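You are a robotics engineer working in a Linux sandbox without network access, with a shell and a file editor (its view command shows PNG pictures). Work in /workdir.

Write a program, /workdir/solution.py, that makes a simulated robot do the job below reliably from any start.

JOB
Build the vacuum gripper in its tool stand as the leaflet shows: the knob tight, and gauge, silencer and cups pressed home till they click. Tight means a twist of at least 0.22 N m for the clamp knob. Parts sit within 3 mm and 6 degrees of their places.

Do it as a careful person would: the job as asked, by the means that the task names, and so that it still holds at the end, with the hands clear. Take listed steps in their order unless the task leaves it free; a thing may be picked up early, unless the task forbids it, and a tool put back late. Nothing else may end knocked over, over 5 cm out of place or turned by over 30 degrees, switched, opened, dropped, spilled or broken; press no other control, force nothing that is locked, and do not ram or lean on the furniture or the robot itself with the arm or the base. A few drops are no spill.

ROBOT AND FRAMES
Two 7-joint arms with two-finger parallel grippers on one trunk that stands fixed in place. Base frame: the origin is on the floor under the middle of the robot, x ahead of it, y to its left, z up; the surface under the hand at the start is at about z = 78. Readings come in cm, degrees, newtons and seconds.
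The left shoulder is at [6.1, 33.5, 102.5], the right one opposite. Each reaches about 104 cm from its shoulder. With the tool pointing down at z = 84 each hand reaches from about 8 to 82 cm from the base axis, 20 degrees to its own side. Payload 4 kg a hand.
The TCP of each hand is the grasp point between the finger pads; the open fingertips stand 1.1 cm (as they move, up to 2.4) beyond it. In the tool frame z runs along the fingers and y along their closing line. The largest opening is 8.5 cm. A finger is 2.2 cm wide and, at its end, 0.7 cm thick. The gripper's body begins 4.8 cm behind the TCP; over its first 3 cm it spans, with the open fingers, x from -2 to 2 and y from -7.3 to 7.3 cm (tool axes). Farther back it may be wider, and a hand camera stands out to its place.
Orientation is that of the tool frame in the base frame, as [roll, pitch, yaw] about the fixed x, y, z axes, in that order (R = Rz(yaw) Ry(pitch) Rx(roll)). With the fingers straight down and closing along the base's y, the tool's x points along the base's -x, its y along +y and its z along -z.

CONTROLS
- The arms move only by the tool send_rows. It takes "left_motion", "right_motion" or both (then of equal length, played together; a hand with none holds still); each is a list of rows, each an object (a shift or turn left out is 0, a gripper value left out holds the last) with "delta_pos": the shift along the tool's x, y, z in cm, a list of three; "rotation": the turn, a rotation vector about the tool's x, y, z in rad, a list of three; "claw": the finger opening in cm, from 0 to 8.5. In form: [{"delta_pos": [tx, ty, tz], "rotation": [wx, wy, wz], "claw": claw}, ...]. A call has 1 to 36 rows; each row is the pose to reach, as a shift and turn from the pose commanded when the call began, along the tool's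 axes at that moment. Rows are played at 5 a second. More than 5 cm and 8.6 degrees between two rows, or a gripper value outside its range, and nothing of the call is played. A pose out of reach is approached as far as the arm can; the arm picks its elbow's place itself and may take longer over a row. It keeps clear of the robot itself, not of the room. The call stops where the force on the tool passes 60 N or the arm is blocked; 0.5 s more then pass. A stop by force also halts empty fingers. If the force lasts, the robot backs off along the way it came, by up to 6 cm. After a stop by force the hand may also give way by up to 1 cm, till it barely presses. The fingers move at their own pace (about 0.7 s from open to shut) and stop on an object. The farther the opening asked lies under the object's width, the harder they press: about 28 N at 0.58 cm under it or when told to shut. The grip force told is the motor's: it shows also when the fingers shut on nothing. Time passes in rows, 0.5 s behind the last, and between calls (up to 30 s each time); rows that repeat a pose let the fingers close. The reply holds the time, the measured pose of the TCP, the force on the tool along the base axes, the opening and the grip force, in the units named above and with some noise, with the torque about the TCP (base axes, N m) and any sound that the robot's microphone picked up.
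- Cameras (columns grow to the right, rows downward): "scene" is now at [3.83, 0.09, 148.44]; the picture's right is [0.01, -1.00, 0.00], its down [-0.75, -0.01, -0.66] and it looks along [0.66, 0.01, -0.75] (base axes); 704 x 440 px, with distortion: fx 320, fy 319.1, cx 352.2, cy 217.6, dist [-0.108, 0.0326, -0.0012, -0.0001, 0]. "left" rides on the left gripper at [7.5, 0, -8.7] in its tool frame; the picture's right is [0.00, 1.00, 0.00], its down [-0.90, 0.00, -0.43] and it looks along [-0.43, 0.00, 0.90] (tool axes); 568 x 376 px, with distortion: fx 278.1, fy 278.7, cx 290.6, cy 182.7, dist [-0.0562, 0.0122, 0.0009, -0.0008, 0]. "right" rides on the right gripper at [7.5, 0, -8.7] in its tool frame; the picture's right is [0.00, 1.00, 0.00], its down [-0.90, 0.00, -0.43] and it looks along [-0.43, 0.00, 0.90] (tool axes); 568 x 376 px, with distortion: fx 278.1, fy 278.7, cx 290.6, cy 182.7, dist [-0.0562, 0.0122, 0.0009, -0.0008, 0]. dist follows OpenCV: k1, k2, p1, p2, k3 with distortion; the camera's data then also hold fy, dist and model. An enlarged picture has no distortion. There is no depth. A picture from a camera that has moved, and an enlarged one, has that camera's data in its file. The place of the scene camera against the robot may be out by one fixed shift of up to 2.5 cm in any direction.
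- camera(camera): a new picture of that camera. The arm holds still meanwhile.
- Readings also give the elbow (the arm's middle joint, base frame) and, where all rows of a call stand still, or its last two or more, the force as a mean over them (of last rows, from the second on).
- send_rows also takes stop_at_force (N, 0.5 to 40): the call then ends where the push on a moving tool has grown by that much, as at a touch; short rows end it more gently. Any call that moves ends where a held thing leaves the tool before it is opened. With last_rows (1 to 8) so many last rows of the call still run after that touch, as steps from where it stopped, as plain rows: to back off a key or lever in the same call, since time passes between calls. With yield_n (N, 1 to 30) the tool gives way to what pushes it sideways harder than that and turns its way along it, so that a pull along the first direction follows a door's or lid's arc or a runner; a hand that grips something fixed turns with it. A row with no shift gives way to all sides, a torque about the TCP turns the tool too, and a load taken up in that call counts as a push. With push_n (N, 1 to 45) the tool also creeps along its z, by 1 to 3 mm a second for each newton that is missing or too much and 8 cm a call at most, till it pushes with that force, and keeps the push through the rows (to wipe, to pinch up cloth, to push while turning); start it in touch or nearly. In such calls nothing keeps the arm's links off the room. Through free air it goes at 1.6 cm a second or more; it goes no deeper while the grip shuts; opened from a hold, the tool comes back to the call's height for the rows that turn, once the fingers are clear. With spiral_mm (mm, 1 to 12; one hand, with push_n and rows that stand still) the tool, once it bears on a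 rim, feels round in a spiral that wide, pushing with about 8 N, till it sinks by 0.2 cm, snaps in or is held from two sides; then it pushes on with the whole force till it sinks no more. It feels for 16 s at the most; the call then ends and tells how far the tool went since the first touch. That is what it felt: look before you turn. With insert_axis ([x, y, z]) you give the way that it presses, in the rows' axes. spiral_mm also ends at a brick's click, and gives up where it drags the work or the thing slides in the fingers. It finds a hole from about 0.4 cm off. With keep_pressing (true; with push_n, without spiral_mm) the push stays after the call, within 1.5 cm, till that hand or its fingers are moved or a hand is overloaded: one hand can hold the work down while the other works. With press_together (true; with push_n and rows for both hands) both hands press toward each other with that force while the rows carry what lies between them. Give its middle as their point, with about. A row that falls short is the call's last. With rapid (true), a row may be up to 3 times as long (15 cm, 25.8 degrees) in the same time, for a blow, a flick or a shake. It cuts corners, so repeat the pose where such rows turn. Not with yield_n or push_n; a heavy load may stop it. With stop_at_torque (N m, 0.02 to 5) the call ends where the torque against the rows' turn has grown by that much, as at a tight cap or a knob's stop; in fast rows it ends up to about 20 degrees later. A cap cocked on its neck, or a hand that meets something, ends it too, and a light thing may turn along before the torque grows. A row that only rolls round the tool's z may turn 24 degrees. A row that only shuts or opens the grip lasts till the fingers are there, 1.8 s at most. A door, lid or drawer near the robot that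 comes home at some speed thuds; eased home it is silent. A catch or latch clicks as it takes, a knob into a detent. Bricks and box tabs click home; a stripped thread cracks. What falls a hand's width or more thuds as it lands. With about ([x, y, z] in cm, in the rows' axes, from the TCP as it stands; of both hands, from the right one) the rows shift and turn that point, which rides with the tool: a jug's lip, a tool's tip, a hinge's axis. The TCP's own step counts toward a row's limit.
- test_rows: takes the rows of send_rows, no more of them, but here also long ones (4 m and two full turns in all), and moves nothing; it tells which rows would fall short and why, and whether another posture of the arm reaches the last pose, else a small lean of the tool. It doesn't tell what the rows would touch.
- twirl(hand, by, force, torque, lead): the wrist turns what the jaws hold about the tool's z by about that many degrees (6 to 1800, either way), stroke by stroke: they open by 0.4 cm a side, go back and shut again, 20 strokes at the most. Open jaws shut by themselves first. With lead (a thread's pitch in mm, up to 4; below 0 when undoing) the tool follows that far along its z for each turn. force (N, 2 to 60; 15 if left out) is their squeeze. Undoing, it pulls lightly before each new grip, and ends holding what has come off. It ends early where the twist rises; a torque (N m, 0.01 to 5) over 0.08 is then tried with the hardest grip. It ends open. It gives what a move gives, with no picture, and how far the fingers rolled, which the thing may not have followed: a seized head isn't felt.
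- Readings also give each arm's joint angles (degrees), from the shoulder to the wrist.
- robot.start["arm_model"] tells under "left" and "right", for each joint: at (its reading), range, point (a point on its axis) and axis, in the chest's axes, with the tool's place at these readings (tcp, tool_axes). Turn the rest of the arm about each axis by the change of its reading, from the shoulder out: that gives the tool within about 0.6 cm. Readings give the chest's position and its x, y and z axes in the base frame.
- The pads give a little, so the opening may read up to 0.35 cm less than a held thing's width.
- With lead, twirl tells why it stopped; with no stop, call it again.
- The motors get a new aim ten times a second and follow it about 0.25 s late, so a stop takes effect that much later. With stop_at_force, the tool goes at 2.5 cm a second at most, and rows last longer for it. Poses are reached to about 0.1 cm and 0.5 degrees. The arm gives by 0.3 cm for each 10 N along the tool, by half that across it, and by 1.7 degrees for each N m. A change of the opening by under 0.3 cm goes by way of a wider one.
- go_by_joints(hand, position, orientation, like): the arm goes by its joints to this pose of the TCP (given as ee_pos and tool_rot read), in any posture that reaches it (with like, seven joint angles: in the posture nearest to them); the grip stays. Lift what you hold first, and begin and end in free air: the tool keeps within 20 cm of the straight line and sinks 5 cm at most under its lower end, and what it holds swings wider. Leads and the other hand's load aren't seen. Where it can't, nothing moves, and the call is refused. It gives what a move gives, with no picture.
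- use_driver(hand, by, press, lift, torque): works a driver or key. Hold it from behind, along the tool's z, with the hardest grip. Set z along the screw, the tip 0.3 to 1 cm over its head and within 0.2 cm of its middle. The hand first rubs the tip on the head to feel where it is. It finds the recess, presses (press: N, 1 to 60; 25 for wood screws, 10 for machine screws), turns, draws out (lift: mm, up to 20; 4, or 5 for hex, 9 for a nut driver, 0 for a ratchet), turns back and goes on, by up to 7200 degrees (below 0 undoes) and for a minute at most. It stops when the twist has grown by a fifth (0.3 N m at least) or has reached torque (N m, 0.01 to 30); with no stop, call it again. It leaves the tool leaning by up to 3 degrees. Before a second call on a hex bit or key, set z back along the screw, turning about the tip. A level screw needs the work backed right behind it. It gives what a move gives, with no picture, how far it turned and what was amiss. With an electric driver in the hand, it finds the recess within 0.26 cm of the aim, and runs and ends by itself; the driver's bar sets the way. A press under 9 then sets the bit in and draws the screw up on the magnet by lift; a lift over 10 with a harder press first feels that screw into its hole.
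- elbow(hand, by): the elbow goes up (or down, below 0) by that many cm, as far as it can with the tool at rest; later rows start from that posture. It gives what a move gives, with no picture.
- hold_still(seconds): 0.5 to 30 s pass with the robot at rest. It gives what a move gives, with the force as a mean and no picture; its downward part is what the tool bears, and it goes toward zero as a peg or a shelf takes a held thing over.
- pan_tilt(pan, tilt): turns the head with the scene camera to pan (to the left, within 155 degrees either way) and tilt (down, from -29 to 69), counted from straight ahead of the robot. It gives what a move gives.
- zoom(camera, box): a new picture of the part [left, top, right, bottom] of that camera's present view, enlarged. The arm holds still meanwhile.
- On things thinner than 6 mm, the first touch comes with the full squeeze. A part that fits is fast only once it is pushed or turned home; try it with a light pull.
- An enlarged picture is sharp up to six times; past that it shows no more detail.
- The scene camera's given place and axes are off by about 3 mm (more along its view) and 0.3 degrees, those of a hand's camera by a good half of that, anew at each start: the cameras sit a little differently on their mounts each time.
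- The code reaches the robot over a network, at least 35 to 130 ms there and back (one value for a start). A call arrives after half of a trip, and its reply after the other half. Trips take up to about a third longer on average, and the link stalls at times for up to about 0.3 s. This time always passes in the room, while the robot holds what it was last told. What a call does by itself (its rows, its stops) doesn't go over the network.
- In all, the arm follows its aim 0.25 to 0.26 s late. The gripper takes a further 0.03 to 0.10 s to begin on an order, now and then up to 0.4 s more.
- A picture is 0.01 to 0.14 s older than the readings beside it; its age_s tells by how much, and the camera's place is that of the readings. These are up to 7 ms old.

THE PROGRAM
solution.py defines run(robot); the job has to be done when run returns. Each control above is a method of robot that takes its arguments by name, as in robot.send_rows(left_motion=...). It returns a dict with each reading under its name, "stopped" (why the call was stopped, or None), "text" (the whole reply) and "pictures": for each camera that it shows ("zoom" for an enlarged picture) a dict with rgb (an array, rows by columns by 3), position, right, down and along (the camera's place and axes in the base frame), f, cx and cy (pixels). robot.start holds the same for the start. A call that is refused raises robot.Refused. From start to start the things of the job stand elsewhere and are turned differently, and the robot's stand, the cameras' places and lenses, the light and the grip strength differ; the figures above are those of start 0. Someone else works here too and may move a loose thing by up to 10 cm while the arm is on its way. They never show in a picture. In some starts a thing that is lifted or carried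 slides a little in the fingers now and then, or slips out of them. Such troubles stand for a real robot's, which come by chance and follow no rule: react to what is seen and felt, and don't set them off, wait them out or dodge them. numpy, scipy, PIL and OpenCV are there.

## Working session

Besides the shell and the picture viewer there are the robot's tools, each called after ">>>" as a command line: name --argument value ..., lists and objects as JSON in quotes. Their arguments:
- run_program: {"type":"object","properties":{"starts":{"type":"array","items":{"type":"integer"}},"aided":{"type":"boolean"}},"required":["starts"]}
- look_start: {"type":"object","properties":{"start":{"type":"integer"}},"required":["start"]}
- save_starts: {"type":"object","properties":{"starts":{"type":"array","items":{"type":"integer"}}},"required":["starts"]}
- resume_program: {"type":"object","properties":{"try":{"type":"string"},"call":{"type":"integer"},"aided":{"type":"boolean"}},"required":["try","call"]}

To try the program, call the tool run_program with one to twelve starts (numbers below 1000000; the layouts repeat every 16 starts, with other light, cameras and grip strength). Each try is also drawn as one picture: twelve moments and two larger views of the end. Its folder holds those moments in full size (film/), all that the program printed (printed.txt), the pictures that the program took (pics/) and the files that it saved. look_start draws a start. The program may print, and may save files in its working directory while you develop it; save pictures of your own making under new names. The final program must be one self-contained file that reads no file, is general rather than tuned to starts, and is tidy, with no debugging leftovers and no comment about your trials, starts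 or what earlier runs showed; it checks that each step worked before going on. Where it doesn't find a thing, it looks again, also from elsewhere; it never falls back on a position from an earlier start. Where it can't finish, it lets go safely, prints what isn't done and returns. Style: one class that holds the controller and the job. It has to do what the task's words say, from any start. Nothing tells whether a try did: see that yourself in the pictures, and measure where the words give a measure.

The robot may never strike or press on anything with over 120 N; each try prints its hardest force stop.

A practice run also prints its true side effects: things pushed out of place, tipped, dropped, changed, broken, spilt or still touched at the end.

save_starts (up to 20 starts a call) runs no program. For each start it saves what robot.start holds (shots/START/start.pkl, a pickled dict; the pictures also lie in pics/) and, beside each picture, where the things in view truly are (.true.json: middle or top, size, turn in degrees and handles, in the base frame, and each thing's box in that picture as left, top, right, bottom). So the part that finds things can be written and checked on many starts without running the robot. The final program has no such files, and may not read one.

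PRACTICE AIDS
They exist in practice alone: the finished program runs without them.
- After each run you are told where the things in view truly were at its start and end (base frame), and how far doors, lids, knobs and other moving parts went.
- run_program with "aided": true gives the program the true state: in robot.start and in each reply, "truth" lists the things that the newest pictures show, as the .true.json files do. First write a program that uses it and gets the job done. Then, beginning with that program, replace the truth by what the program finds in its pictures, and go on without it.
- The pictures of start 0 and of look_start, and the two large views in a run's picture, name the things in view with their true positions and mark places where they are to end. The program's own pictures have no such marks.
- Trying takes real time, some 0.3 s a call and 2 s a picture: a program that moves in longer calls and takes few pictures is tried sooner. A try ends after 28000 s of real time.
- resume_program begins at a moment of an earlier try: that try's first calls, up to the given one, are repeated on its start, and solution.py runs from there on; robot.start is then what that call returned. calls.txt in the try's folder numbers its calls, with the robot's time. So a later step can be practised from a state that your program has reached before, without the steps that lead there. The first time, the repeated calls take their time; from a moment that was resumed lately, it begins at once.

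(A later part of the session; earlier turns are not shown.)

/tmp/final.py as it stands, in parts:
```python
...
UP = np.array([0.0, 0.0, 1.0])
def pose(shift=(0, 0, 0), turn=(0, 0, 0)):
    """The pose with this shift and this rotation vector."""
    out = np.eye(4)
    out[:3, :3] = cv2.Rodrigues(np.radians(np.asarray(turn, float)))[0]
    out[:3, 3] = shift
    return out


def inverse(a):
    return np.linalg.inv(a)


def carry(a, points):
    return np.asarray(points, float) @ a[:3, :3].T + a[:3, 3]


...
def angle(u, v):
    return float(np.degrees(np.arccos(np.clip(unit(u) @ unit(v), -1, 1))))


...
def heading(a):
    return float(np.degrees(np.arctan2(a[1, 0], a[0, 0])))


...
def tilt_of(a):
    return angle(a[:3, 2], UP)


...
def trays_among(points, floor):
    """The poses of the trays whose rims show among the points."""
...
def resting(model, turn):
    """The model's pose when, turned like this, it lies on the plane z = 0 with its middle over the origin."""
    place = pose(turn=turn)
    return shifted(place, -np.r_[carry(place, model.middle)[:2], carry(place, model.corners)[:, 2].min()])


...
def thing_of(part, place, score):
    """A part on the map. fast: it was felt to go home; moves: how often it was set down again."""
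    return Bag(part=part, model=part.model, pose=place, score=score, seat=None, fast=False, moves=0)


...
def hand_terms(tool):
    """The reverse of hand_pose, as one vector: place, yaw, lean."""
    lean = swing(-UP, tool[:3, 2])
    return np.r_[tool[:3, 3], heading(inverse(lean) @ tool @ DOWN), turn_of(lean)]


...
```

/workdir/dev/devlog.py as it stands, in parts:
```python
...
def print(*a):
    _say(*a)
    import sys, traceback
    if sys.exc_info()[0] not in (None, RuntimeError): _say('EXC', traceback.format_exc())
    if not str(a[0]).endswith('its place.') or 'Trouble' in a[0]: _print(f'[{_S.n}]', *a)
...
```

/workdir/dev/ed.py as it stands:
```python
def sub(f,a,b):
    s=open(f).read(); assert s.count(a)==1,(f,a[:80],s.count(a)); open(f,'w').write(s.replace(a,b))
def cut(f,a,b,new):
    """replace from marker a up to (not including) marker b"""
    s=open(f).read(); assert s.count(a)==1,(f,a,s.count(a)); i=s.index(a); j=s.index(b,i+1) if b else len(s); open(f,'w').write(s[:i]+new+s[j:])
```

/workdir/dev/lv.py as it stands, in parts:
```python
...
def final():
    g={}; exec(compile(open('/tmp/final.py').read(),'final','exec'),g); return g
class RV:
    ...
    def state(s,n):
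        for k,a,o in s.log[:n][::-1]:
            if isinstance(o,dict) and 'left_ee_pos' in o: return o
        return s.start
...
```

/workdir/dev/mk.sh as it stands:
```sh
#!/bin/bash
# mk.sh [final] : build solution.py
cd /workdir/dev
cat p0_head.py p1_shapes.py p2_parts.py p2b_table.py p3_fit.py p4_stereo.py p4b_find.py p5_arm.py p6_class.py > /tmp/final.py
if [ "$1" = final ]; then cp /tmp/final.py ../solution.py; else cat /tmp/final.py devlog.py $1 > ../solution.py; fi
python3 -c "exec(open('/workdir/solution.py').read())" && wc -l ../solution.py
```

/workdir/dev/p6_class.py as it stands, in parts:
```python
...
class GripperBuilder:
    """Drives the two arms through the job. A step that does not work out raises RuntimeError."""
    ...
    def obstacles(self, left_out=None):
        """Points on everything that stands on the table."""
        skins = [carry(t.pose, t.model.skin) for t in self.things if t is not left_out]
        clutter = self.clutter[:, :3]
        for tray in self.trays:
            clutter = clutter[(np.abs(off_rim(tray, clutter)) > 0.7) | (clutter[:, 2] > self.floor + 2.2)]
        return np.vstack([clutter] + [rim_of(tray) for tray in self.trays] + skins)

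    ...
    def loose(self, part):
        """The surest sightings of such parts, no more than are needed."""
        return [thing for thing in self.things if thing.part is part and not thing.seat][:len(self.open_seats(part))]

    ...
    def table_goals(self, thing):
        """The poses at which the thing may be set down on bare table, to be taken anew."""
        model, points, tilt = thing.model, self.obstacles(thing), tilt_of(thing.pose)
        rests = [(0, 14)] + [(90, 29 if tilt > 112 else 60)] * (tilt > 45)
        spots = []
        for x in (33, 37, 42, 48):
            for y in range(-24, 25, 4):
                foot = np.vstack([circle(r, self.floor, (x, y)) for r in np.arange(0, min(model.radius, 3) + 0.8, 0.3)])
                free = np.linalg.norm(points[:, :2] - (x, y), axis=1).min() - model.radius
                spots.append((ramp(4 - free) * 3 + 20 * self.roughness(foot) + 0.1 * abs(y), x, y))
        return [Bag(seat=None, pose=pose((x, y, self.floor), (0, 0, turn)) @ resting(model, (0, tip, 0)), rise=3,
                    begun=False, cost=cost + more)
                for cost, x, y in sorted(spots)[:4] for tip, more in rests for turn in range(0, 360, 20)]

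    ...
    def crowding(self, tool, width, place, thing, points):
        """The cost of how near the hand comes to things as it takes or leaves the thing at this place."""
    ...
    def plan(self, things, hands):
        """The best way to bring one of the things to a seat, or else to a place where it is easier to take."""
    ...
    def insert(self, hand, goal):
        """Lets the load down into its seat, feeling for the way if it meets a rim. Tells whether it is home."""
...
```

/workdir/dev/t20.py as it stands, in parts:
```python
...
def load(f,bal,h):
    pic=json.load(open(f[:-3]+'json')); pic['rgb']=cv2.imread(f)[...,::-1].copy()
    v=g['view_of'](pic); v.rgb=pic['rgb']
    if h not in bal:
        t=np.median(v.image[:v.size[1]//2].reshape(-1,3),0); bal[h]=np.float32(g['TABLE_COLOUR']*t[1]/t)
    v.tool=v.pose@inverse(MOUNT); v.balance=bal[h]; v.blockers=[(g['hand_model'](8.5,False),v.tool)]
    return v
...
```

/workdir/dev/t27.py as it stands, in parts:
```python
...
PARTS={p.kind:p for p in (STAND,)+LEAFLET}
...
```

View /tmp/a.png

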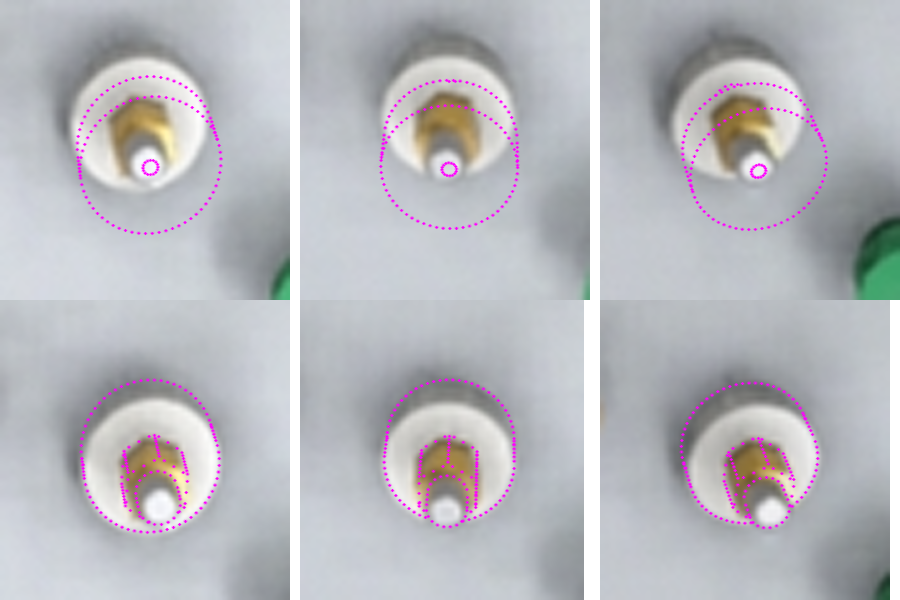

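```bash
cd /workdir/dev; python3 - <<'E'
from ed import *
f='p6_class.py'
sub(f, '''        """The poses at which the thing may be set down on bare table, to be taken anew."""
        model, points, tilt = thing.model, self.obstacles(thing), tilt_of(thing.pose)
        rests = [(0, 14)] + [(90, 29 if tilt > 112 else 60)] * (tilt > 45)
''', '''        """The poses at which the thing may be set down on bare table, to be taken anew. A tipped thing is
        to be turned toward upright on the way, if the hand has room for that."""
        model, points, tilt = thing.model, self.obstacles(thing), tilt_of(thing.pose)
        rests = [(0, 14)] if tilt < 45 else [(0, 14), (90, 60)] if tilt < 112 else [(90, 20), (180, 75)]
''')
E
./mk.sh; cat > t40.py <<'E'
from t27 import *
np.set_printoptions(suppress=True,precision=1)
run='025_start160'; r=RV(g,run); d=pickle.load(open('/tmp/state.pkl','rb'))
b=GripperBuilder(Bag(start=r.start)); b.floor=d['floor']; b.clutter=d['clutter']; b.trays=trays_among(b.clutter[:,:3],b.floor); b.roughness=lambda p:0
for (k,p,s),seated in zip(d['things'],d['seated']):
    t=thing_of(PARTS[k],p,s); b.things.append(t)
    if seated:
        t.seat=True; b.built[k]=t
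        for seat in b.seats:
            if seat.part is t.part: seat.thing=t
th=b.loose(PARTS['gauge'])[0]; lean=lambda T: round(angle(T[:3,2],-UP))
for n in range(5):
    t0=time.time(); o=b.plan([th],b.hands); put=o.goal.pose@inverse(o.take.grip)
    print(o.hand.name,round(o.cost),'take',hand_terms(o.take.tool),'crowd',round(o.take.crowding,1),'put',hand_terms(put),round(b.crowding(put,3.2,o.goal.pose,th,b.obstacles(th)),1),'tilt',round(tilt_of(o.goal.pose)),bool(o.goal.seat),round(time.time()-t0),'grip',carry(o.take.grip,(0,0,3.3)))
    if o.goal.seat: break
    th.pose=o.goal.pose; th.moves+=1; th.score=1.3
    if 80<tilt_of(th.pose)<100: th.pose=pose((*carry(th.pose,th.model.middle)[:2],b.floor),(0,0,heading(th.pose@pose(turn=(0,-90,0)))))@resting(th.model,(0,65,0))
E
python3 t40.py; python3 - <<'E'
import sys; sys.path.insert(0,'/workdir/dev')
from lv import *
g=final(); r=RV(g,'025_start160')
for n in range(230,238):
    k,a,o=r.log[n-1]
    if 'right_ee_pos' in o: print(n,k,o['clock'],o['right_ee_pos'],o['right_contact_force'],o['right_width'],o.get('heard'),(o['stopped'] or '')[:30])
E
```

```text
1823 ../solution.py
right 86 take [  63.8  -35.7   81.  -111.9    4.7   -1.9    0. ] crowd 0.3 put [ 47.9   0.1  80.6 127.8  -3.9  -3.1   0. ] 0.0 tilt 180 False 1 grip [-0.  0.  2.]
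left 70 take [ 47.5  -0.8  80.7  60.   30.3 -17.5   0. ] crowd 0.0 put [ 48.4   0.7  80.5  60.  -47.6  27.5   0. ] 0.0 tilt 90 False 1 grip [ 0.4 -0.   2.3]
left 18 take [ 47.1  -1.6  81.2  60.   21.7 -12.5   0. ] crowd 0.0 put [ 66.7   4.4  86.1  92.9 -39.9  -2.1   0. ] 1.7 tilt 0 True 0 grip [ 0.  -0.   1.6]
232 send_rows 620.7 [67.83, -42.6, 90.17] [0.4, -0.3, -1.3] 4.08 None 
233 send_rows 624.3 [67.89, -41.96, 83.18] [0.0, 0.6, -0.4] 4.08 None 
234 send_rows 625.5 [67.88, -41.98, 83.29] [-0.5, -0.5, 0.4] 0.02 None 
235 send_rows 626.7 [67.87, -41.98, 83.28] [0.2, -0.5, 0.5] 4.12 None 
236 send_rows 628.3 [67.91, -42.61, 90.22] [-0.3, -0.1, -0.3] 4.12 None 
```

```bash
cd /workdir; ls dev; wc -l solution.py dev/p*.py
```

```text
BATCH of 12 FAILED (10x 'simulator could not run', 1 oom): all run at once in this sandbox -> use <=4-5 starts per call; keep compute gaps short. starts used: 112,114-116,118-120,122-125,127 (124 built)
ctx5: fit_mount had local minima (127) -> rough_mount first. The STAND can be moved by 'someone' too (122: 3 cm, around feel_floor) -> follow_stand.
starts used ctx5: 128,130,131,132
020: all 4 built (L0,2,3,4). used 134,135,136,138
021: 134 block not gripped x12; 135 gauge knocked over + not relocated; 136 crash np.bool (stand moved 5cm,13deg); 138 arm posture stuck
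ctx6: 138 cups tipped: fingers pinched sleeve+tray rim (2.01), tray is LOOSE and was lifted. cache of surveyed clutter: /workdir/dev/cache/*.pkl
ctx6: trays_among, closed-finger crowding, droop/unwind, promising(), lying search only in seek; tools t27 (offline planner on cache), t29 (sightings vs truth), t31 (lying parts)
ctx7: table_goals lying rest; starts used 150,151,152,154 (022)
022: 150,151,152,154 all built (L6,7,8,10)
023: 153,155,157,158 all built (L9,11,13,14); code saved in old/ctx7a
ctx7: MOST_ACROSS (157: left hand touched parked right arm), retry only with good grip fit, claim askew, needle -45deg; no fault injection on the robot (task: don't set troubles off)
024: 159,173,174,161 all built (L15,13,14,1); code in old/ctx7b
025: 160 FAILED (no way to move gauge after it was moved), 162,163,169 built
base0.py
cache
devlog.py
e1.py
e10.py
e2.py
e3.py
e4.py
e5.py
e6.py
e7.py
e8.py
e9.py
ed.py
ex.py
lv.py
lying.pkl
mk.sh
mkst.py
old
p0_head.py
p1_shapes.py
p2_parts.py
p2b_table.py
p3_fit.py
p4_stereo.py
p4b_find.py
p5_arm.py
p6_class.py
rep.sh
seg.sh
stop_after_survey.py
stop_at_trouble.py
t1.py
t10.py
t11.py
t12.py
t13.py
t14.py
t15.py
t16.py
t17.py
t18.py
t19.py
t2.py
t20.py
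t21.py
t22.py
t23.py
t24.py
t25.py
t26.py
t27.py
t28.py
t29.py
t3.py
t30.py
t31.py
t32.py
t33.py
t34.py
t35.py
t36.py
t37.py
t38.py
t39.py
t4.py
t40.py
t5.py
t6.py
t7.py
t8.py
t9.py
util.py
  1823 solution.py
    85 dev/p0_head.py
   132 dev/p1_shapes.py
    84 dev/p2_parts.py
    57 dev/p2b_table.py
   149 dev/p3_fit.py
    93 dev/p4_stereo.py
   244 dev/p4b_find.py
   124 dev/p5_arm.py
   787 dev/p6_class.py
  3578 total
```

```bash
cd /workdir/dev; cat mk.sh; cat rep.sh; cat seg.sh; cat p6_class.py
```

```text
#!/bin/bash
# mk.sh [final] : build solution.py
cd /workdir/dev
cat p0_head.py p1_shapes.py p2_parts.py p2b_table.py p3_fit.py p4_stereo.py p4b_find.py p5_arm.py p6_class.py > /tmp/final.py
if [ "$1" = final ]; then cp /tmp/final.py ../solution.py; else cat /tmp/final.py devlog.py $1 > ../solution.py; fi
python3 -c "exec(open('/workdir/solution.py').read())" && wc -l ../solution.py
#!/bin/bash
# rep.sh NNN : digest of a batch
for d in /workdir/runs/$1_*; do echo "== $d"; python3 - $d <<'P'
import sys,re
L=open(sys.argv[1]+'/dev.txt').read().splitlines()
for i,l in enumerate(L):
    m=re.search(r' m(\d\.\d\d) c(\d\.\d\d)',l)
    odd=('Trouble' in l or 'UNWIND' in l or 'EXC' in l or 'SHORT' in l or 'TABLE' in l or 'insert False' in l or 'spiral' in l or 'moved.' in l or 'calib False' in l or ('heard' in l and 'snap' not in l) or (m and float(m[1])<0.65))
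    g=re.search(r'grip \[([^\]]*)\] \[([^\]]*)\] \[([^\]]*)\]',l)
    if g and (max(abs(float(x)) for x in g[1].split())>0.3 or max(abs(float(x)) for x in g[2].split())>3 or max(float(x) for x in g[3].split())<0.6): odd=True
    e=re.search(r'seat error \[([^\]]*)\]',l)
    if e and max(abs(float(x)) for x in e[1].split())>0.2: odd=True
    p=re.search(r'plan \w+ \w+ c([\d.]+)',l)
    if p and float(p[1])>28: odd=True
    if odd: print(l[:170])
print('snaps',sum('snap' in l for l in L),'twirl',[re.search(r"rolled': ([\d.]+)",l)[1] for l in L if 'twirl' in l and 'rolled' in l],'sleeves',sum('sleeve is in' in l for l in L))
P
done
#!/bin/bash
# seg.sh run lo hi
awk -F'[][ ]' -v a=$2 -v b=$3 '{n=$2+0; if (n>=a && n<=b) print}' /workdir/runs/$1/dev.txt | cut -c1-${4:-200}
# ------------------------------------------------------------------------------------- the job

LEVEL_SLACK = (0.1, 0.1, 0.002, 0.01, 0.01, 1)  # how far a built part may be off its last measured pose
TALL = 12  # what stands higher above the table than this is no part of the job
SURE, FAINT = 1.0, 0.68  # a sighting's score above which it is seldom false, and below which it is seldom true
# Where the table is looked over; for a further search also with what turn of the hand and least score.
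MIDDLE = (54, 0, 0)
STATIONS = ((46, 30), (72, 30), (72, 0), (46, 0), (46, -30), (72, -30))
LOOKOUTS = ([(x, y, 50, 0.85) for x, y in STATIONS]
            + [(x, y, 110, 0.72) for y in (44, 15, -15, -44) for x in (34, 56, 76)])


class GripperBuilder:
    """Drives the two arms through the job. A step that does not work out raises RuntimeError."""

    def __init__(self, robot):
        self.robot = robot
        self.state = robot.start
        self.hands = []
        for name in SIDE:
            shoulder = np.add(self.state['chest position'], self.state['arm_model'][name]['point'][1])
            hand = Bag(name=name, shoulder=shoulder, mount=MOUNT, balance=None, parked=False, samples=1,
                       width=8.5, load=None)
            hand.aim = self.tool(hand)
            self.hands.append(hand)
        self.floor = 78.0
        self.things = []
        self.built = {}
        self.seats = [Bag(part=part, host=host, offset=offset, thing=None)
                      for part in LEAFLET for host, offset in part.seats]
        self.clutter = np.zeros((0, 6))  # raised points of no known thing, each with the line that it was seen along
        self.trays = []
        self.overviews = {}
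        self.lookouts = list(LOOKOUTS)
        self.losses = []
        self.mirages = []
        self.failed_poses = []
        self.trail = [np.array(STATIONS[0])]
        self.heard = ''

    # ---- readings and moves

    def ask(self, control, **arguments):
        try:
            reply = getattr(self.robot, control)(**arguments)
        except self.robot.Refused as refusal:
            raise RuntimeError(f'{control} was refused: {refusal}') from None
        self.heard += str(reply.get('heard', ''))
        if 'left_ee_pos' in reply:
            self.state = reply
        return reply

    def reading(self, hand, name):
        return np.array(self.state[f'{hand.name}_{name}'], float)

    def tool(self, hand):
        turn = Rotation.from_euler('xyz', self.reading(hand, 'tool_rot'), degrees=True)
        return pose(self.reading(hand, 'ee_pos'), turn.as_rotvec(degrees=True))

    def resync(self, hand):
        """Estimates the commanded pose from the measured one and from how far the arm gives."""
        tool = self.tool(hand)
        force = self.reading(hand, 'contact_force') @ tool[:3, :3]
        give = -force * [0.015, 0.015, 0.038] if np.linalg.norm(force) > 3 else np.zeros(3)
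        hand.aim, hand.samples = tool @ pose(give), 0

    def play(self, hand, poses, width=None, **options):
        """Sends the poses as rows. Gives the reason if the call was stopped."""
        poses, stopped = list(poses), None
        while poses and not stopped:
            rows = rows_of(hand.aim, poses[:36])
            count = next((i for i, r in enumerate(rows) if np.linalg.norm(r['rotation']) > 2.9), len(rows))
            if width is not None:
                hand.width = rows[0]['claw'] = float(np.clip(width, 0, 8.5))
            stopped = self.ask('send_rows', **{f'{hand.name}_motion': rows[:count]}, **options)['stopped']
            hand.aim, poses = poses[count - 1], poses[count:]
            error = inverse(hand.aim) @ self.tool(hand)
            astray = np.linalg.norm(error[:3, 3]) > 0.5 or np.linalg.norm(turn_of(error)) > 1.5
            if stopped or astray or 'push_n' in options:
                self.resync(hand)
            elif np.linalg.norm(self.reading(hand, 'contact_force')) < 3:
                hand.samples = min(hand.samples + 1, 6)
                hand.aim = hand.aim @ pose(error[:3, 3] / hand.samples, turn_of(error) / hand.samples)
            if hand.load and not hand.width and self.reading(hand, 'width') < hand.load.hold.width / 2:
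                thing, hand.load = hand.load.thing, None
                self.forget(thing)
                self.trail.append(self.tool(hand)[:2, 3])
                raise RuntimeError(f'the {thing.part.name} slipped out of the fingers')
        return stopped

    def move(self, hand, goal, step=4.5, width=None, **options):
        return self.play(hand, between(hand.aim, goal, step) + [goal], width, **options)

    def set_fingers(self, hand, width):
        self.play(hand, [hand.aim], width)

    def can_follow(self, hand, poses):
        """Asks the robot whether the arm can pass through these poses."""
        picks = np.unique(np.linspace(0, len(poses) - 1, min(len(poses), 30)).round().astype(int))
        reply = self.ask('test_rows', **{f'{hand.name}_motion': rows_of(hand.aim, [poses[i] for i in picks])})
        return 'fall short' not in reply['text']

    def go_by_joints(self, hand, goal):
        """Brings the arm through free air to the goal, in its plain posture with the elbow up."""
        arm, azimuth = posture(hand, goal), bearing(hand, goal[:3, 3])
        self.ask('go_by_joints', hand=hand.name, position=goal[:3, 3].tolist(),
                 orientation=Rotation.from_matrix(goal[:3, :3]).as_euler('xyz', degrees=True).tolist(),
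                 like=[float(a) for a in (-SIDE[hand.name] * azimuth, 20, 0, 80, 0, arm.bend, arm.roll)])
        self.resync(hand)

    # ---- travel

    def obstacles(self, left_out=None):
        """Points on everything that stands on the table."""
        skins = [carry(t.pose, t.model.skin) for t in self.things if t is not left_out]
        clutter = self.clutter[:, :3]
        for tray in self.trays:
            clutter = clutter[(np.abs(off_rim(tray, clutter)) > 0.7) | (clutter[:, 2] > self.floor + 2.2)]
        return np.vstack([clutter] + [rim_of(tray) for tray in self.trays] + skins)

    def room(self, hand, tool, width, points, limit):
        """How far the hand and its load are from the points and from things of usual height, up to the limit."""
        bodies = [(hand_model(round(width, 1)), tool)]
        if hand.load:
            bodies.append((hand.load.thing.model, tool @ hand.load.grip))
        return min(min(gap(model, place, points, limit), carry(place, model.corners)[:, 2].min() - self.floor - 3.6)
                   for model, place in bodies)

    def route(self, hand, goal, height, pull):
        """Up to the height, back by pull, across with the turn that keeps the last joint in its range,
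        and down to the goal. Gives the rising, the level and the sinking poses."""
        tops = [shifted(p, (0, 0, height - p[2, 3])) for p in (hand.aim, goal)]
        a, d = [within_reach(hand, p) for p in tops]
        b, c = [within_reach(hand, shifted(p, (-np.clip(p[0, 3] - 45, 0, pull), 0, 0))) for p in tops]
        rolls = np.r_[self.reading(hand, 'joint angles')[6], posture(hand, [b] + between(b, c) + [goal]).roll]
        laps = SIDE[hand.name] * round(np.unwrap(rolls, period=360)[-1] / 360)
        across = [within_reach(hand, p) for p in between(b, c, 4.2, laps)]
        level = [p for u, v in zip([b] + across, across) for p in between(u, v, 4.9)]
        return between(hand.aim, a, 3), between(a, b) + level + between(c, d), between(d, goal, 3)

    def travel(self, hand, goal, width=None):
        """Goes to the goal, with the other hand out of the way."""
        for other in self.hands:
            if other is not hand:
                self.park(other)
        hand.parked = False
        self.follow(hand, goal, width)

    def way_to(self, hand, goal, width):
        """The lowest way to the goal that leaves room all round; None if the arm cannot follow it."""
        points, ways, wanted = self.obstacles(hand.load and hand.load.thing), [], 1.4
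        opening = max(float(self.reading(hand, 'width')), width or 0)
        for rise, pull in ((0, 0), (2, 0), (4, 0), (7, 0), (4, 14), (8, 14), (12, 0), (12, 20), (18, 25)):
            up, level, down = self.route(hand, goal, max(hand.aim[2, 3], goal[2, 3]) + rise, pull)
            probes = [p for a, b in zip(up[-1:] + level, level) for p in between(a, b, 2.3)]
            room = min(self.room(hand, p, opening, points, wanted) for p in probes)
            ways.append((room - 0.03 * len(ways), up + level + down + [goal]))
            if room >= wanted:
                break
        poses = max(ways, key=lambda way: way[0])[1]
        return poses if self.can_follow(hand, poses) else None

    def follow(self, hand, goal, width):
        """Goes to the goal. The arm's posture is put right first if it is odd, or if it bars the way."""
        if abs((self.reading(hand, 'elbow') - hand.shoulder) @ posture(hand, hand.aim).normal) > 7:
            self.ask('elbow', hand=hand.name, by=25)
        joints = self.reading(hand, 'joint angles')
        poses = joints[5] > 0 and abs(joints[4]) < 100 and self.way_to(hand, goal, width)
        if not poses:
            self.unwind(hand)
            poses = self.way_to(hand, goal, width)
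        if not poses or self.play(hand, poses, width) or np.linalg.norm(self.tool(hand)[:3, 3] - goal[:3, 3]) > 0.6:
            self.failed_poses.append(goal)
            raise RuntimeError(f'the {hand.name} hand did not get to {goal[:3, 3].round()}')

    def unwind(self, hand):
        """Raises the hand, draws it back from the far side of the table, and gives the arm its plain posture."""
        for height, back in ((15, 0), (24, ramp(hand.aim[0, 3] - 55))):
            rise = ramp(self.floor + height - hand.aim[2, 3])
            self.move(hand, within_reach(hand, shifted(hand.aim, (-back, 0, rise))), 3)
        self.go_by_joints(hand, hand_pose((44, 30 * SIDE[hand.name], self.floor + 26), 160 * SIDE[hand.name]))

    def park(self, hand):
        """Takes the hand to its own side, out of the other one's way."""
        if not hand.parked:
            side = SIDE[hand.name]
            yaw = side * np.clip(205 - self.reading(hand, 'joint angles')[6], 70, 340)
            self.follow(hand, hand_pose((38, 47 * side, self.floor + 23), yaw), None)
            hand.parked = True

    # ---- looking

    def look(self, hand, at=None, radius=None):
        """An enlarged picture by the hand's camera: of a ball around a point, or of all above the fingers."""
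        camera = self.robot.start['pictures'][hand.name]
        size, tool = np.array(camera['rgb'].shape[1::-1]), self.tool(hand)
        middle, half = size * [0.5, 0.4], size * 0.4
        if at is not None:
            local = carry(inverse(tool @ hand.mount), at)
            half = size / 2 * np.clip(2 * camera['f'] * radius / local[2] / size[1], 1 / 6, 1)
            middle = np.clip([camera['cx'], camera['cy']] + camera['f'] * local[:2] / local[2], half, size - half)
        reply = self.ask('zoom', camera=hand.name, box=np.r_[middle - half, middle + half].tolist())
        view = view_of(reply['pictures']['zoom'])
        if hand.balance is None and at is None:
            table = np.median(view.image[:view.size[1] // 2].reshape(-1, 3), 0)
            hand.balance = np.float32(TABLE_COLOUR * table[1] / table)
        tool[:3, :3] = view.pose[:3, :3] @ MOUNT[:3, :3].T
        view.tool, view.pose, view.balance = tool, tool @ hand.mount, hand.balance
        view.blockers = [(hand_model(round(float(self.reading(hand, 'width')), 1), False), tool)]
        return view

    def blockers(self, thing):
        """The other things near enough to hide some of this one."""
        return [(t.model, t.pose) for t in self.things if t is not thing
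                and np.linalg.norm(t.pose[:3, 3] - thing.pose[:3, 3]) < t.model.radius + thing.model.radius + 5]

    def scan(self, x, y, turn=0):
        """Three pictures of the table around a point, from high up, and the relief that they show."""
        hand = self.nearer_hand((x, y))
        side, x, y = SIDE[hand.name], np.clip(x, 44, 78), np.clip(y, -44, 44)
        azimuth, turn = bearing(hand, (x, y)), min(turn, 250 - 2.5 * x)
        station, views = pose((x, y, self.floor), (0, 0, side * (ramp(side * azimuth + 20) + turn))), []
        for at in ((-16, 5 * side, 33), (-16, -5 * side, 33), (-11, 0, 33)):
            goal = within_reach(hand, station @ hand_pose(at, 0, (0, -12, 0)))
            self.move(hand, goal) if views else self.travel(hand, goal, 8.5)
            views.insert(0, self.look(hand))
            views[0].free = free_pixels(views[0])
        points = relief(views[0], views[1:], self.floor)
        self.overviews[round(x / 10), round(y / 10)] = Bag(**{**vars(views[0]), 'slopes': None, 'tints': None})
        station = Bag(at=np.array([x, y]), views=views, points=points[points[:, 2] > self.floor + 0.7])
        stale = in_core(station, self.clutter) & (self.clutter[:, 2] < self.floor + 7)
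        rays = unit(station.points - views[0].pose[:3, 3])
        self.clutter = np.vstack([self.clutter[~stale], np.c_[station.points, rays]])
        self.trays = station.trays = trays_among(self.clutter[:, :3], self.floor)
        return station

    def digest(self, station, parts, least=0.95, rise=0, lying=None):
        """Brings the map up to date with a scan, seeking these parts at about so high above the table, and one
< truncated lines 266-524 >
...shares.append(min(10 * odd.mean(), 1))
        return min(shares)

    def crowding(self, tool, width, place, thing, points):
        """The cost of how near the hand comes to things as it takes or leaves the thing at this place."""
        shut, model = hand_model(round(width, 1)), hand_model(round(width + PLAY, 1))
        base = carry(place, thing.model.corners)[:, 2].min()
        points, tools = points[points[:, 2] > base + 0.1], [tool @ pose((0, 0, -back)) for back in (0, 3.5, 7)]
        low, tall = points[points[:, 2] < self.floor + TALL], points[points[:, 2] >= self.floor + TALL]
        clear = min(gap(model, tool, tall, 2.7) for tool in tools)
        if clear < 0.7:
            return np.inf
        room = min(clear - 1.5, gap(shut, tool, low, 1.2), *[gap(model, tool, low, 1.2) for tool in tools],
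                   3 * gap(model, tool, carry(place, thing.model.skin), 1),
                   3 * (carry(tool, model.corners)[:, 2].min() - base + 0.4))
        return 5 * ramp(1.2 - room) ** 2 + 40 * ramp(0.3 - room) + 15 * (room < 0.1)

    def distrust(self, tools):
        """The cost of tool poses that are like one which has failed before, and go as deep."""
        cost = np.zeros(tools.shape[:-2])
        for failed in self.failed_poses:
            change = inverse(failed) @ tools
            near = (np.linalg.norm(change[..., :2, 3], axis=-1) < 3.5) & (change[..., 2, 3] > -0.4)
            cost += 12 * (near & (change[..., 0, 0] > 0.93))
        return cost

    def best_plan(self, hand, takes, goals, bound=np.inf):
        """The cheapest pair of a grasp of one thing and a goal for this hand, if it costs less than the bound."""
        thing = takes[0].thing
        costs = np.array([take.cost for take in takes])
        if not hand.load:
            tools = np.array([take.tool for take in takes])
            turn = np.abs(posture(hand, tools).roll - self.reading(hand, 'joint angles')[6])
            costs = costs + strain(hand, tools, 1.5) + self.distrust(tools) + 3 * hand.parked + 0.005 * turn
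        takes, costs = [take for take, cost in zip(takes, costs) if cost < bound], costs[costs < bound]
        if not takes:
            return None
        puts = np.array([goal.pose for goal in goals]) @ inverse(np.array([take.grip for take in takes]))[:, None]
        costs = costs[:, None] + strain(hand, puts, goals[0].rise) + self.distrust(puts) + [g.cost for g in goals]
        if goals[0].seat:
            costs[[not take.hold.final or (thing.part.kind == 'knob' and take.grip[2, 2] > -0.998)
                   for take in takes]] = np.inf
        points, at_put, best = self.obstacles(thing), {}, None
        for i, j in zip(*np.unravel_index(np.argsort(costs, axis=None), costs.shape)):
            if costs[i, j] >= bound - 0.3:
                break
            take, goal, put, key = takes[i], goals[j], puts[i, j], puts[i, j].round(1).tobytes()
            if take.crowding is None:
                take.crowding = self.crowding(take.tool, take.hold.width, thing.pose, thing, points)
            if costs[i, j] + take.crowding < bound:
                if key not in at_put:
                    at_put[key] = self.crowding(put, take.hold.width, goal.pose, thing, points)
                if costs[i, j] + take.crowding + at_put[key] < bound:
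                    bound = costs[i, j] + take.crowding + at_put[key]
                    best = Bag(hand=hand, take=take, goal=goal, cost=bound)
        return best

    def plan(self, things, hands):
        """The best way to bring one of the things to a seat, or else to a place where it is easier to take."""
        best = Bag(cost=140, hand=None)
        offers = [(thing, [hands[0].load] if hands[0].load else grasps(thing)) for thing in things]
        for direct in (True, False):
            for thing, takes in offers:
                if direct or best.cost > 20:
                    goals = self.seat_goals(thing) if direct else self.table_goals(thing)
                    for goal in goals:
                        goal.cost += 40 * ramp(1.2 - thing.score) + (0 if direct else 6 + 15 * thing.moves)
                    for hand in hands:
                        best = self.best_plan(hand, takes, goals, best.cost) or best
        if not best.hand:
            raise RuntimeError(f'no way was found to move the {things[0].part.name}')
        return best

    # ---- handling

    def hover(self, hand, take):
        self.travel(hand, within_reach(hand, take.tool @ pose((0, 0, -7)), take.tool[:3, 3]), take.hold.width + PLAY)

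    def pick(self, hand, take):
        """Closes the fingers on the thing."""
        name, width = take.thing.part.name, take.hold.width
        self.hover(hand, take)
        above = hand.aim
        blocked = self.move(hand, take.tool, 0.6, stop_at_force=5)
        blocked = blocked and np.linalg.norm(self.tool(hand)[:3, 3] - take.tool[:3, 3]) > 0.3
        if not blocked:
            miss = inverse(self.tool(hand)) @ take.tool
            self.set_fingers(hand, 0)
            if 0.78 * width < self.reading(hand, 'width') < width + 0.14:
                take.grip = pose(miss[:3, 3] * [1, 0, 1], turn_of(miss) * [0, 1, 0]) @ take.grip
                hand.load, take.crowding, take.thing.fast = take, 0, False
                return
            self.set_fingers(hand, width + PLAY)
        self.failed_poses.append(take.tool)
        self.move(hand, above, 2)
        raise RuntimeError(f'the hand was stopped above the {name}' if blocked else f'the {name} was not gripped')

    def release(self, hand):
        """Opens the fingers and draws them back."""
        load, hand.load = hand.load, None
        load.thing.pose = self.tool(hand) @ load.grip
        self.set_fingers(hand, max(load.hold.width + PLAY, float(self.reading(hand, 'width'))))
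        back = [within_reach(hand, hand.aim @ pose((0, 0, -d)), load.thing.pose[:3, 3]) for d in (3, 7)]
        self.play(hand, between(hand.aim, back[0], 1) + between(*back, 2) + back[1:])

    def bring(self, hand, goal, least):
        """Carries the load over its goal and measures both again. Gives the goal, which is chosen anew if
        the load has slid in the fingers or the stand has been moved."""
        load = hand.load
        self.move(hand, shifted(hand.aim, 1.5 * UP), 0.5, stop_at_force=12)
        for _ in range(3):
            self.trail.append(goal.pose[:2, 3])
            self.travel(hand, shifted(goal.pose @ inverse(load.grip), goal.rise * UP))
            before, middle = load.grip, carry(self.tool(hand) @ load.grip, load.thing.model.middle)
            view = self.look(hand, middle - goal.rise / 2 * UP, max(load.thing.model.radius + 1, 5))
            self.measure_grip(hand, view, least)
            slide = before @ inverse(load.grip)
            if goal.seat and not self.measure_host(goal.seat, [view]):
                self.follow_stand(self.scan(*self.built['stand'].pose[:2, 3]))
            elif np.linalg.norm(slide[:3, 3]) < 0.6 and np.linalg.norm(turn_of(slide)) < 4:
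                goal.pose = self.seat_pose(goal.seat) @ goal.turn if goal.seat else goal.pose
                return goal
            goal = self.plan([load.thing], [hand]).goal
        raise RuntimeError(f'the {load.thing.part.name} could not be lined up with its place')

    def set_down(self, hand, goal):
        thing = hand.load.thing
        self.move(hand, shifted(goal.pose @ inverse(hand.load.grip), -1.0 * UP), 0.3, stop_at_force=4)
        self.release(hand)
        thing.moves += 1

    def insert(self, hand, goal):
        """Lets the load down into its seat, feeling for the way if it meets a rim. Tells whether it is home."""
        def home():
            if part.clicks:
                return 'snap' in self.heard and height() < 0.4
            return height() < 0.3 + THREAD_TRAVEL * (part.kind == 'knob')

        def height():
            return self.tool(hand)[2, 3] - seated[2, 3]

        part, seated = hand.load.thing.part, goal.pose @ inverse(hand.load.grip)
        down = (-UP @ seated[:3, :3]).tolist()
        if height() > part.entry + 0.6:
            self.move(hand, shifted(seated, (part.entry + 0.4) * UP), 1.0, stop_at_force=8)
        self.heard = ''
        stopped = self.move(hand, shifted(seated, -0.6 * UP), 0.3, stop_at_force=8)
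        if not stopped and height() < -0.45 and np.linalg.norm(self.reading(hand, 'contact_force')) < 2.5:
            return False
        for feel in ({}, {'spiral_mm': 3}):
            if not home():
                self.play(hand, [hand.aim] * 4, push_n=9, insert_axis=down, **feel)
            if not home():
                self.move(hand, shifted(self.tool(hand), -(height() + 0.6) * UP), 0.3, stop_at_force=8)
        return home()

    def tighten(self, hand, seat):
        """Turns the knob down its stud till the twist rises."""
        load = hand.load
        hand.load = None
        try:
            for _ in range(6):
                reply = self.ask('twirl', hand=hand.name, by=800, force=15, torque=TIGHT, lead=10 * THREAD_PITCH)
                self.resync(hand)
                if 'torque' in (reply['stopped'] or ''):
                    return True
                tool = hand_pose(self.seat_pose(seat)[:3, 3], hand_terms(hand.aim)[3])
                self.move(hand, shifted(tool, load.grip[2, 3] * UP), 0.5, stop_at_force=8)
            return False
        finally:
            hand.load = load
            load.grip = inverse(self.tool(hand)) @ self.seat_pose(seat)

    def claim(self, thing, askew):
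        """Counts the thing as built in if it sits in an open seat, turned by less than askew, and is fast
        there if it has to be."""
        part = thing.part
        for seat in self.open_seats(part) if thing.fast or not (part.clicks or part.kind == 'knob') else ():
            place = self.seat_pose(seat)
            error = inverse(place) @ thing.pose
            turn = 0 if part.turns is ANY_TURN else min((wrap(heading(error) - t) for t in part.turns), key=abs)
            low = abs(error[2, 3]) < (0.5 if thing.fast else 0.25)
            if low and np.hypot(*error[:2, 3]) < 0.3 and tilt_of(error) < 5 and abs(turn) < askew:
                thing.pose = place @ pose((*error[:2, 3], 0), (0, 0, turn))
                thing.seat, thing.score, seat.thing, self.built[part.kind] = seat, np.inf, thing, thing
                print(f'The {part.name} is in its place.')
                return True
        return False

    def approach(self, part):
        """Goes over the handiest of the sighted parts and measures it. A sighting that cannot be borne out
        is dropped, and doubted from then on."""
        self.search(part)
        things, absent = self.loose(part), False
        try:
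            plan = self.plan(things, self.hands)
            things = [plan.take.thing]
            self.hover(plan.hand, plan.take)
            absent = not self.measure(plan.hand, things[0])
            if absent:
                raise RuntimeError(f'the {part.name} is not where it was seen')
            return things[0]
        finally:
            self.trail = [thing.pose[:2, 3] for thing in things]
            for thing in things:
                if absent or thing.score <= SURE:
                    self.dismiss(thing)

    def install(self, part, askew):
        """Brings one part of this kind to a seat, or a step nearer to that."""
        self.let_go()
        thing = self.approach(part)
        if self.claim(thing, askew):
            return
        plan = self.plan([thing], self.hands)
        hand, goal = plan.hand, plan.goal
        self.pick(hand, plan.take)
        for again in range(3):
            if again or not goal.begun:
                goal = self.bring(hand, goal, 0.7 if again else 0.3)
            if not goal.seat:
                self.set_down(hand, goal)
                return
            if self.insert(hand, goal):
                break
        else:
            raise RuntimeError(f'the {part.name} does not go in')
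        thing.fast = part.kind != 'knob' or self.tighten(hand, goal.seat)
        self.release(hand)
        thing.pose = goal.pose
        if not (self.measure(hand, thing) and self.claim(thing, askew)):
            raise RuntimeError(f'the {part.name} is not seen in its place')

    def let_go(self):
        """Sets down on bare table whatever a hand still holds."""
        for hand in self.hands:
            if hand.load:
                plan = self.best_plan(hand, [hand.load], self.table_goals(hand.load.thing))
                if plan:
                    self.travel(hand, shifted(plan.goal.pose @ inverse(hand.load.grip), 4 * UP))
                    self.trail.append(plan.goal.pose[:2, 3])
                self.move(hand, shifted(hand.aim, (self.floor - hand.aim[2, 3]) * UP), 0.4, stop_at_force=4)
                self.release(hand)

    def recover(self, part):
        """Frees the hands and looks again at the places where the last step has been. A part that is not
        seen there may have fallen into the seat under it."""
        self.let_go()
        seen, last = [], self.trail[-1]
        self.losses += [(part, at) for at in self.trail]
        for at in self.trail[::-1] + [np.mean(self.trail, 0)]:
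            if not seen or (self.missing(part) and np.linalg.norm(np.array(seen) - at, axis=1).min() > 8):
                self.seek(part, self.scan(*at))
                seen.append(at)
        if self.missing(part):
            self.lookouts[:0] = [(*at, turn, 0.9) for turn in (60, 120) for at in seen]
        for seat in self.open_seats(part):
            guess = thing_of(part, self.seat_pose(seat), SURE)
            if self.missing(part) and np.linalg.norm(guess.pose[:2, 3] - last) < 4 and self.doubt(guess) < 0.3:
                self.things.insert(0, guess)

    def attempt(self, step, *arguments):
        """Runs the step and tells whether it worked out."""
        try:
            step(*arguments)
        except Exception as error:
            print(f'Trouble: {error}.')
            return False
        return True

    def build(self):
        self.survey()
        for part in LEAFLET:
            self.lookouts = list(LOOKOUTS)
            for count in range(2 * len(part.seats) + 10):
                if self.open_seats(part) and not self.attempt(self.install, part, 1.5 if count < 2 else 4.5):
                    self.attempt(self.recover, part)
            if self.open_seats(part):
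                raise RuntimeError(f'the {part.name} could not be put in')

    def run(self):
        self.attempt(self.build)
        self.attempt(self.let_go)
        for hand in self.hands:
            self.attempt(self.park, hand)
        missing = [seat.part.name for seat in self.seats if not seat.thing]
        print(f'Not done: {", ".join(missing)}.' if missing else 'The vacuum gripper is built.')


def run(robot):
    GripperBuilder(robot).run()
```

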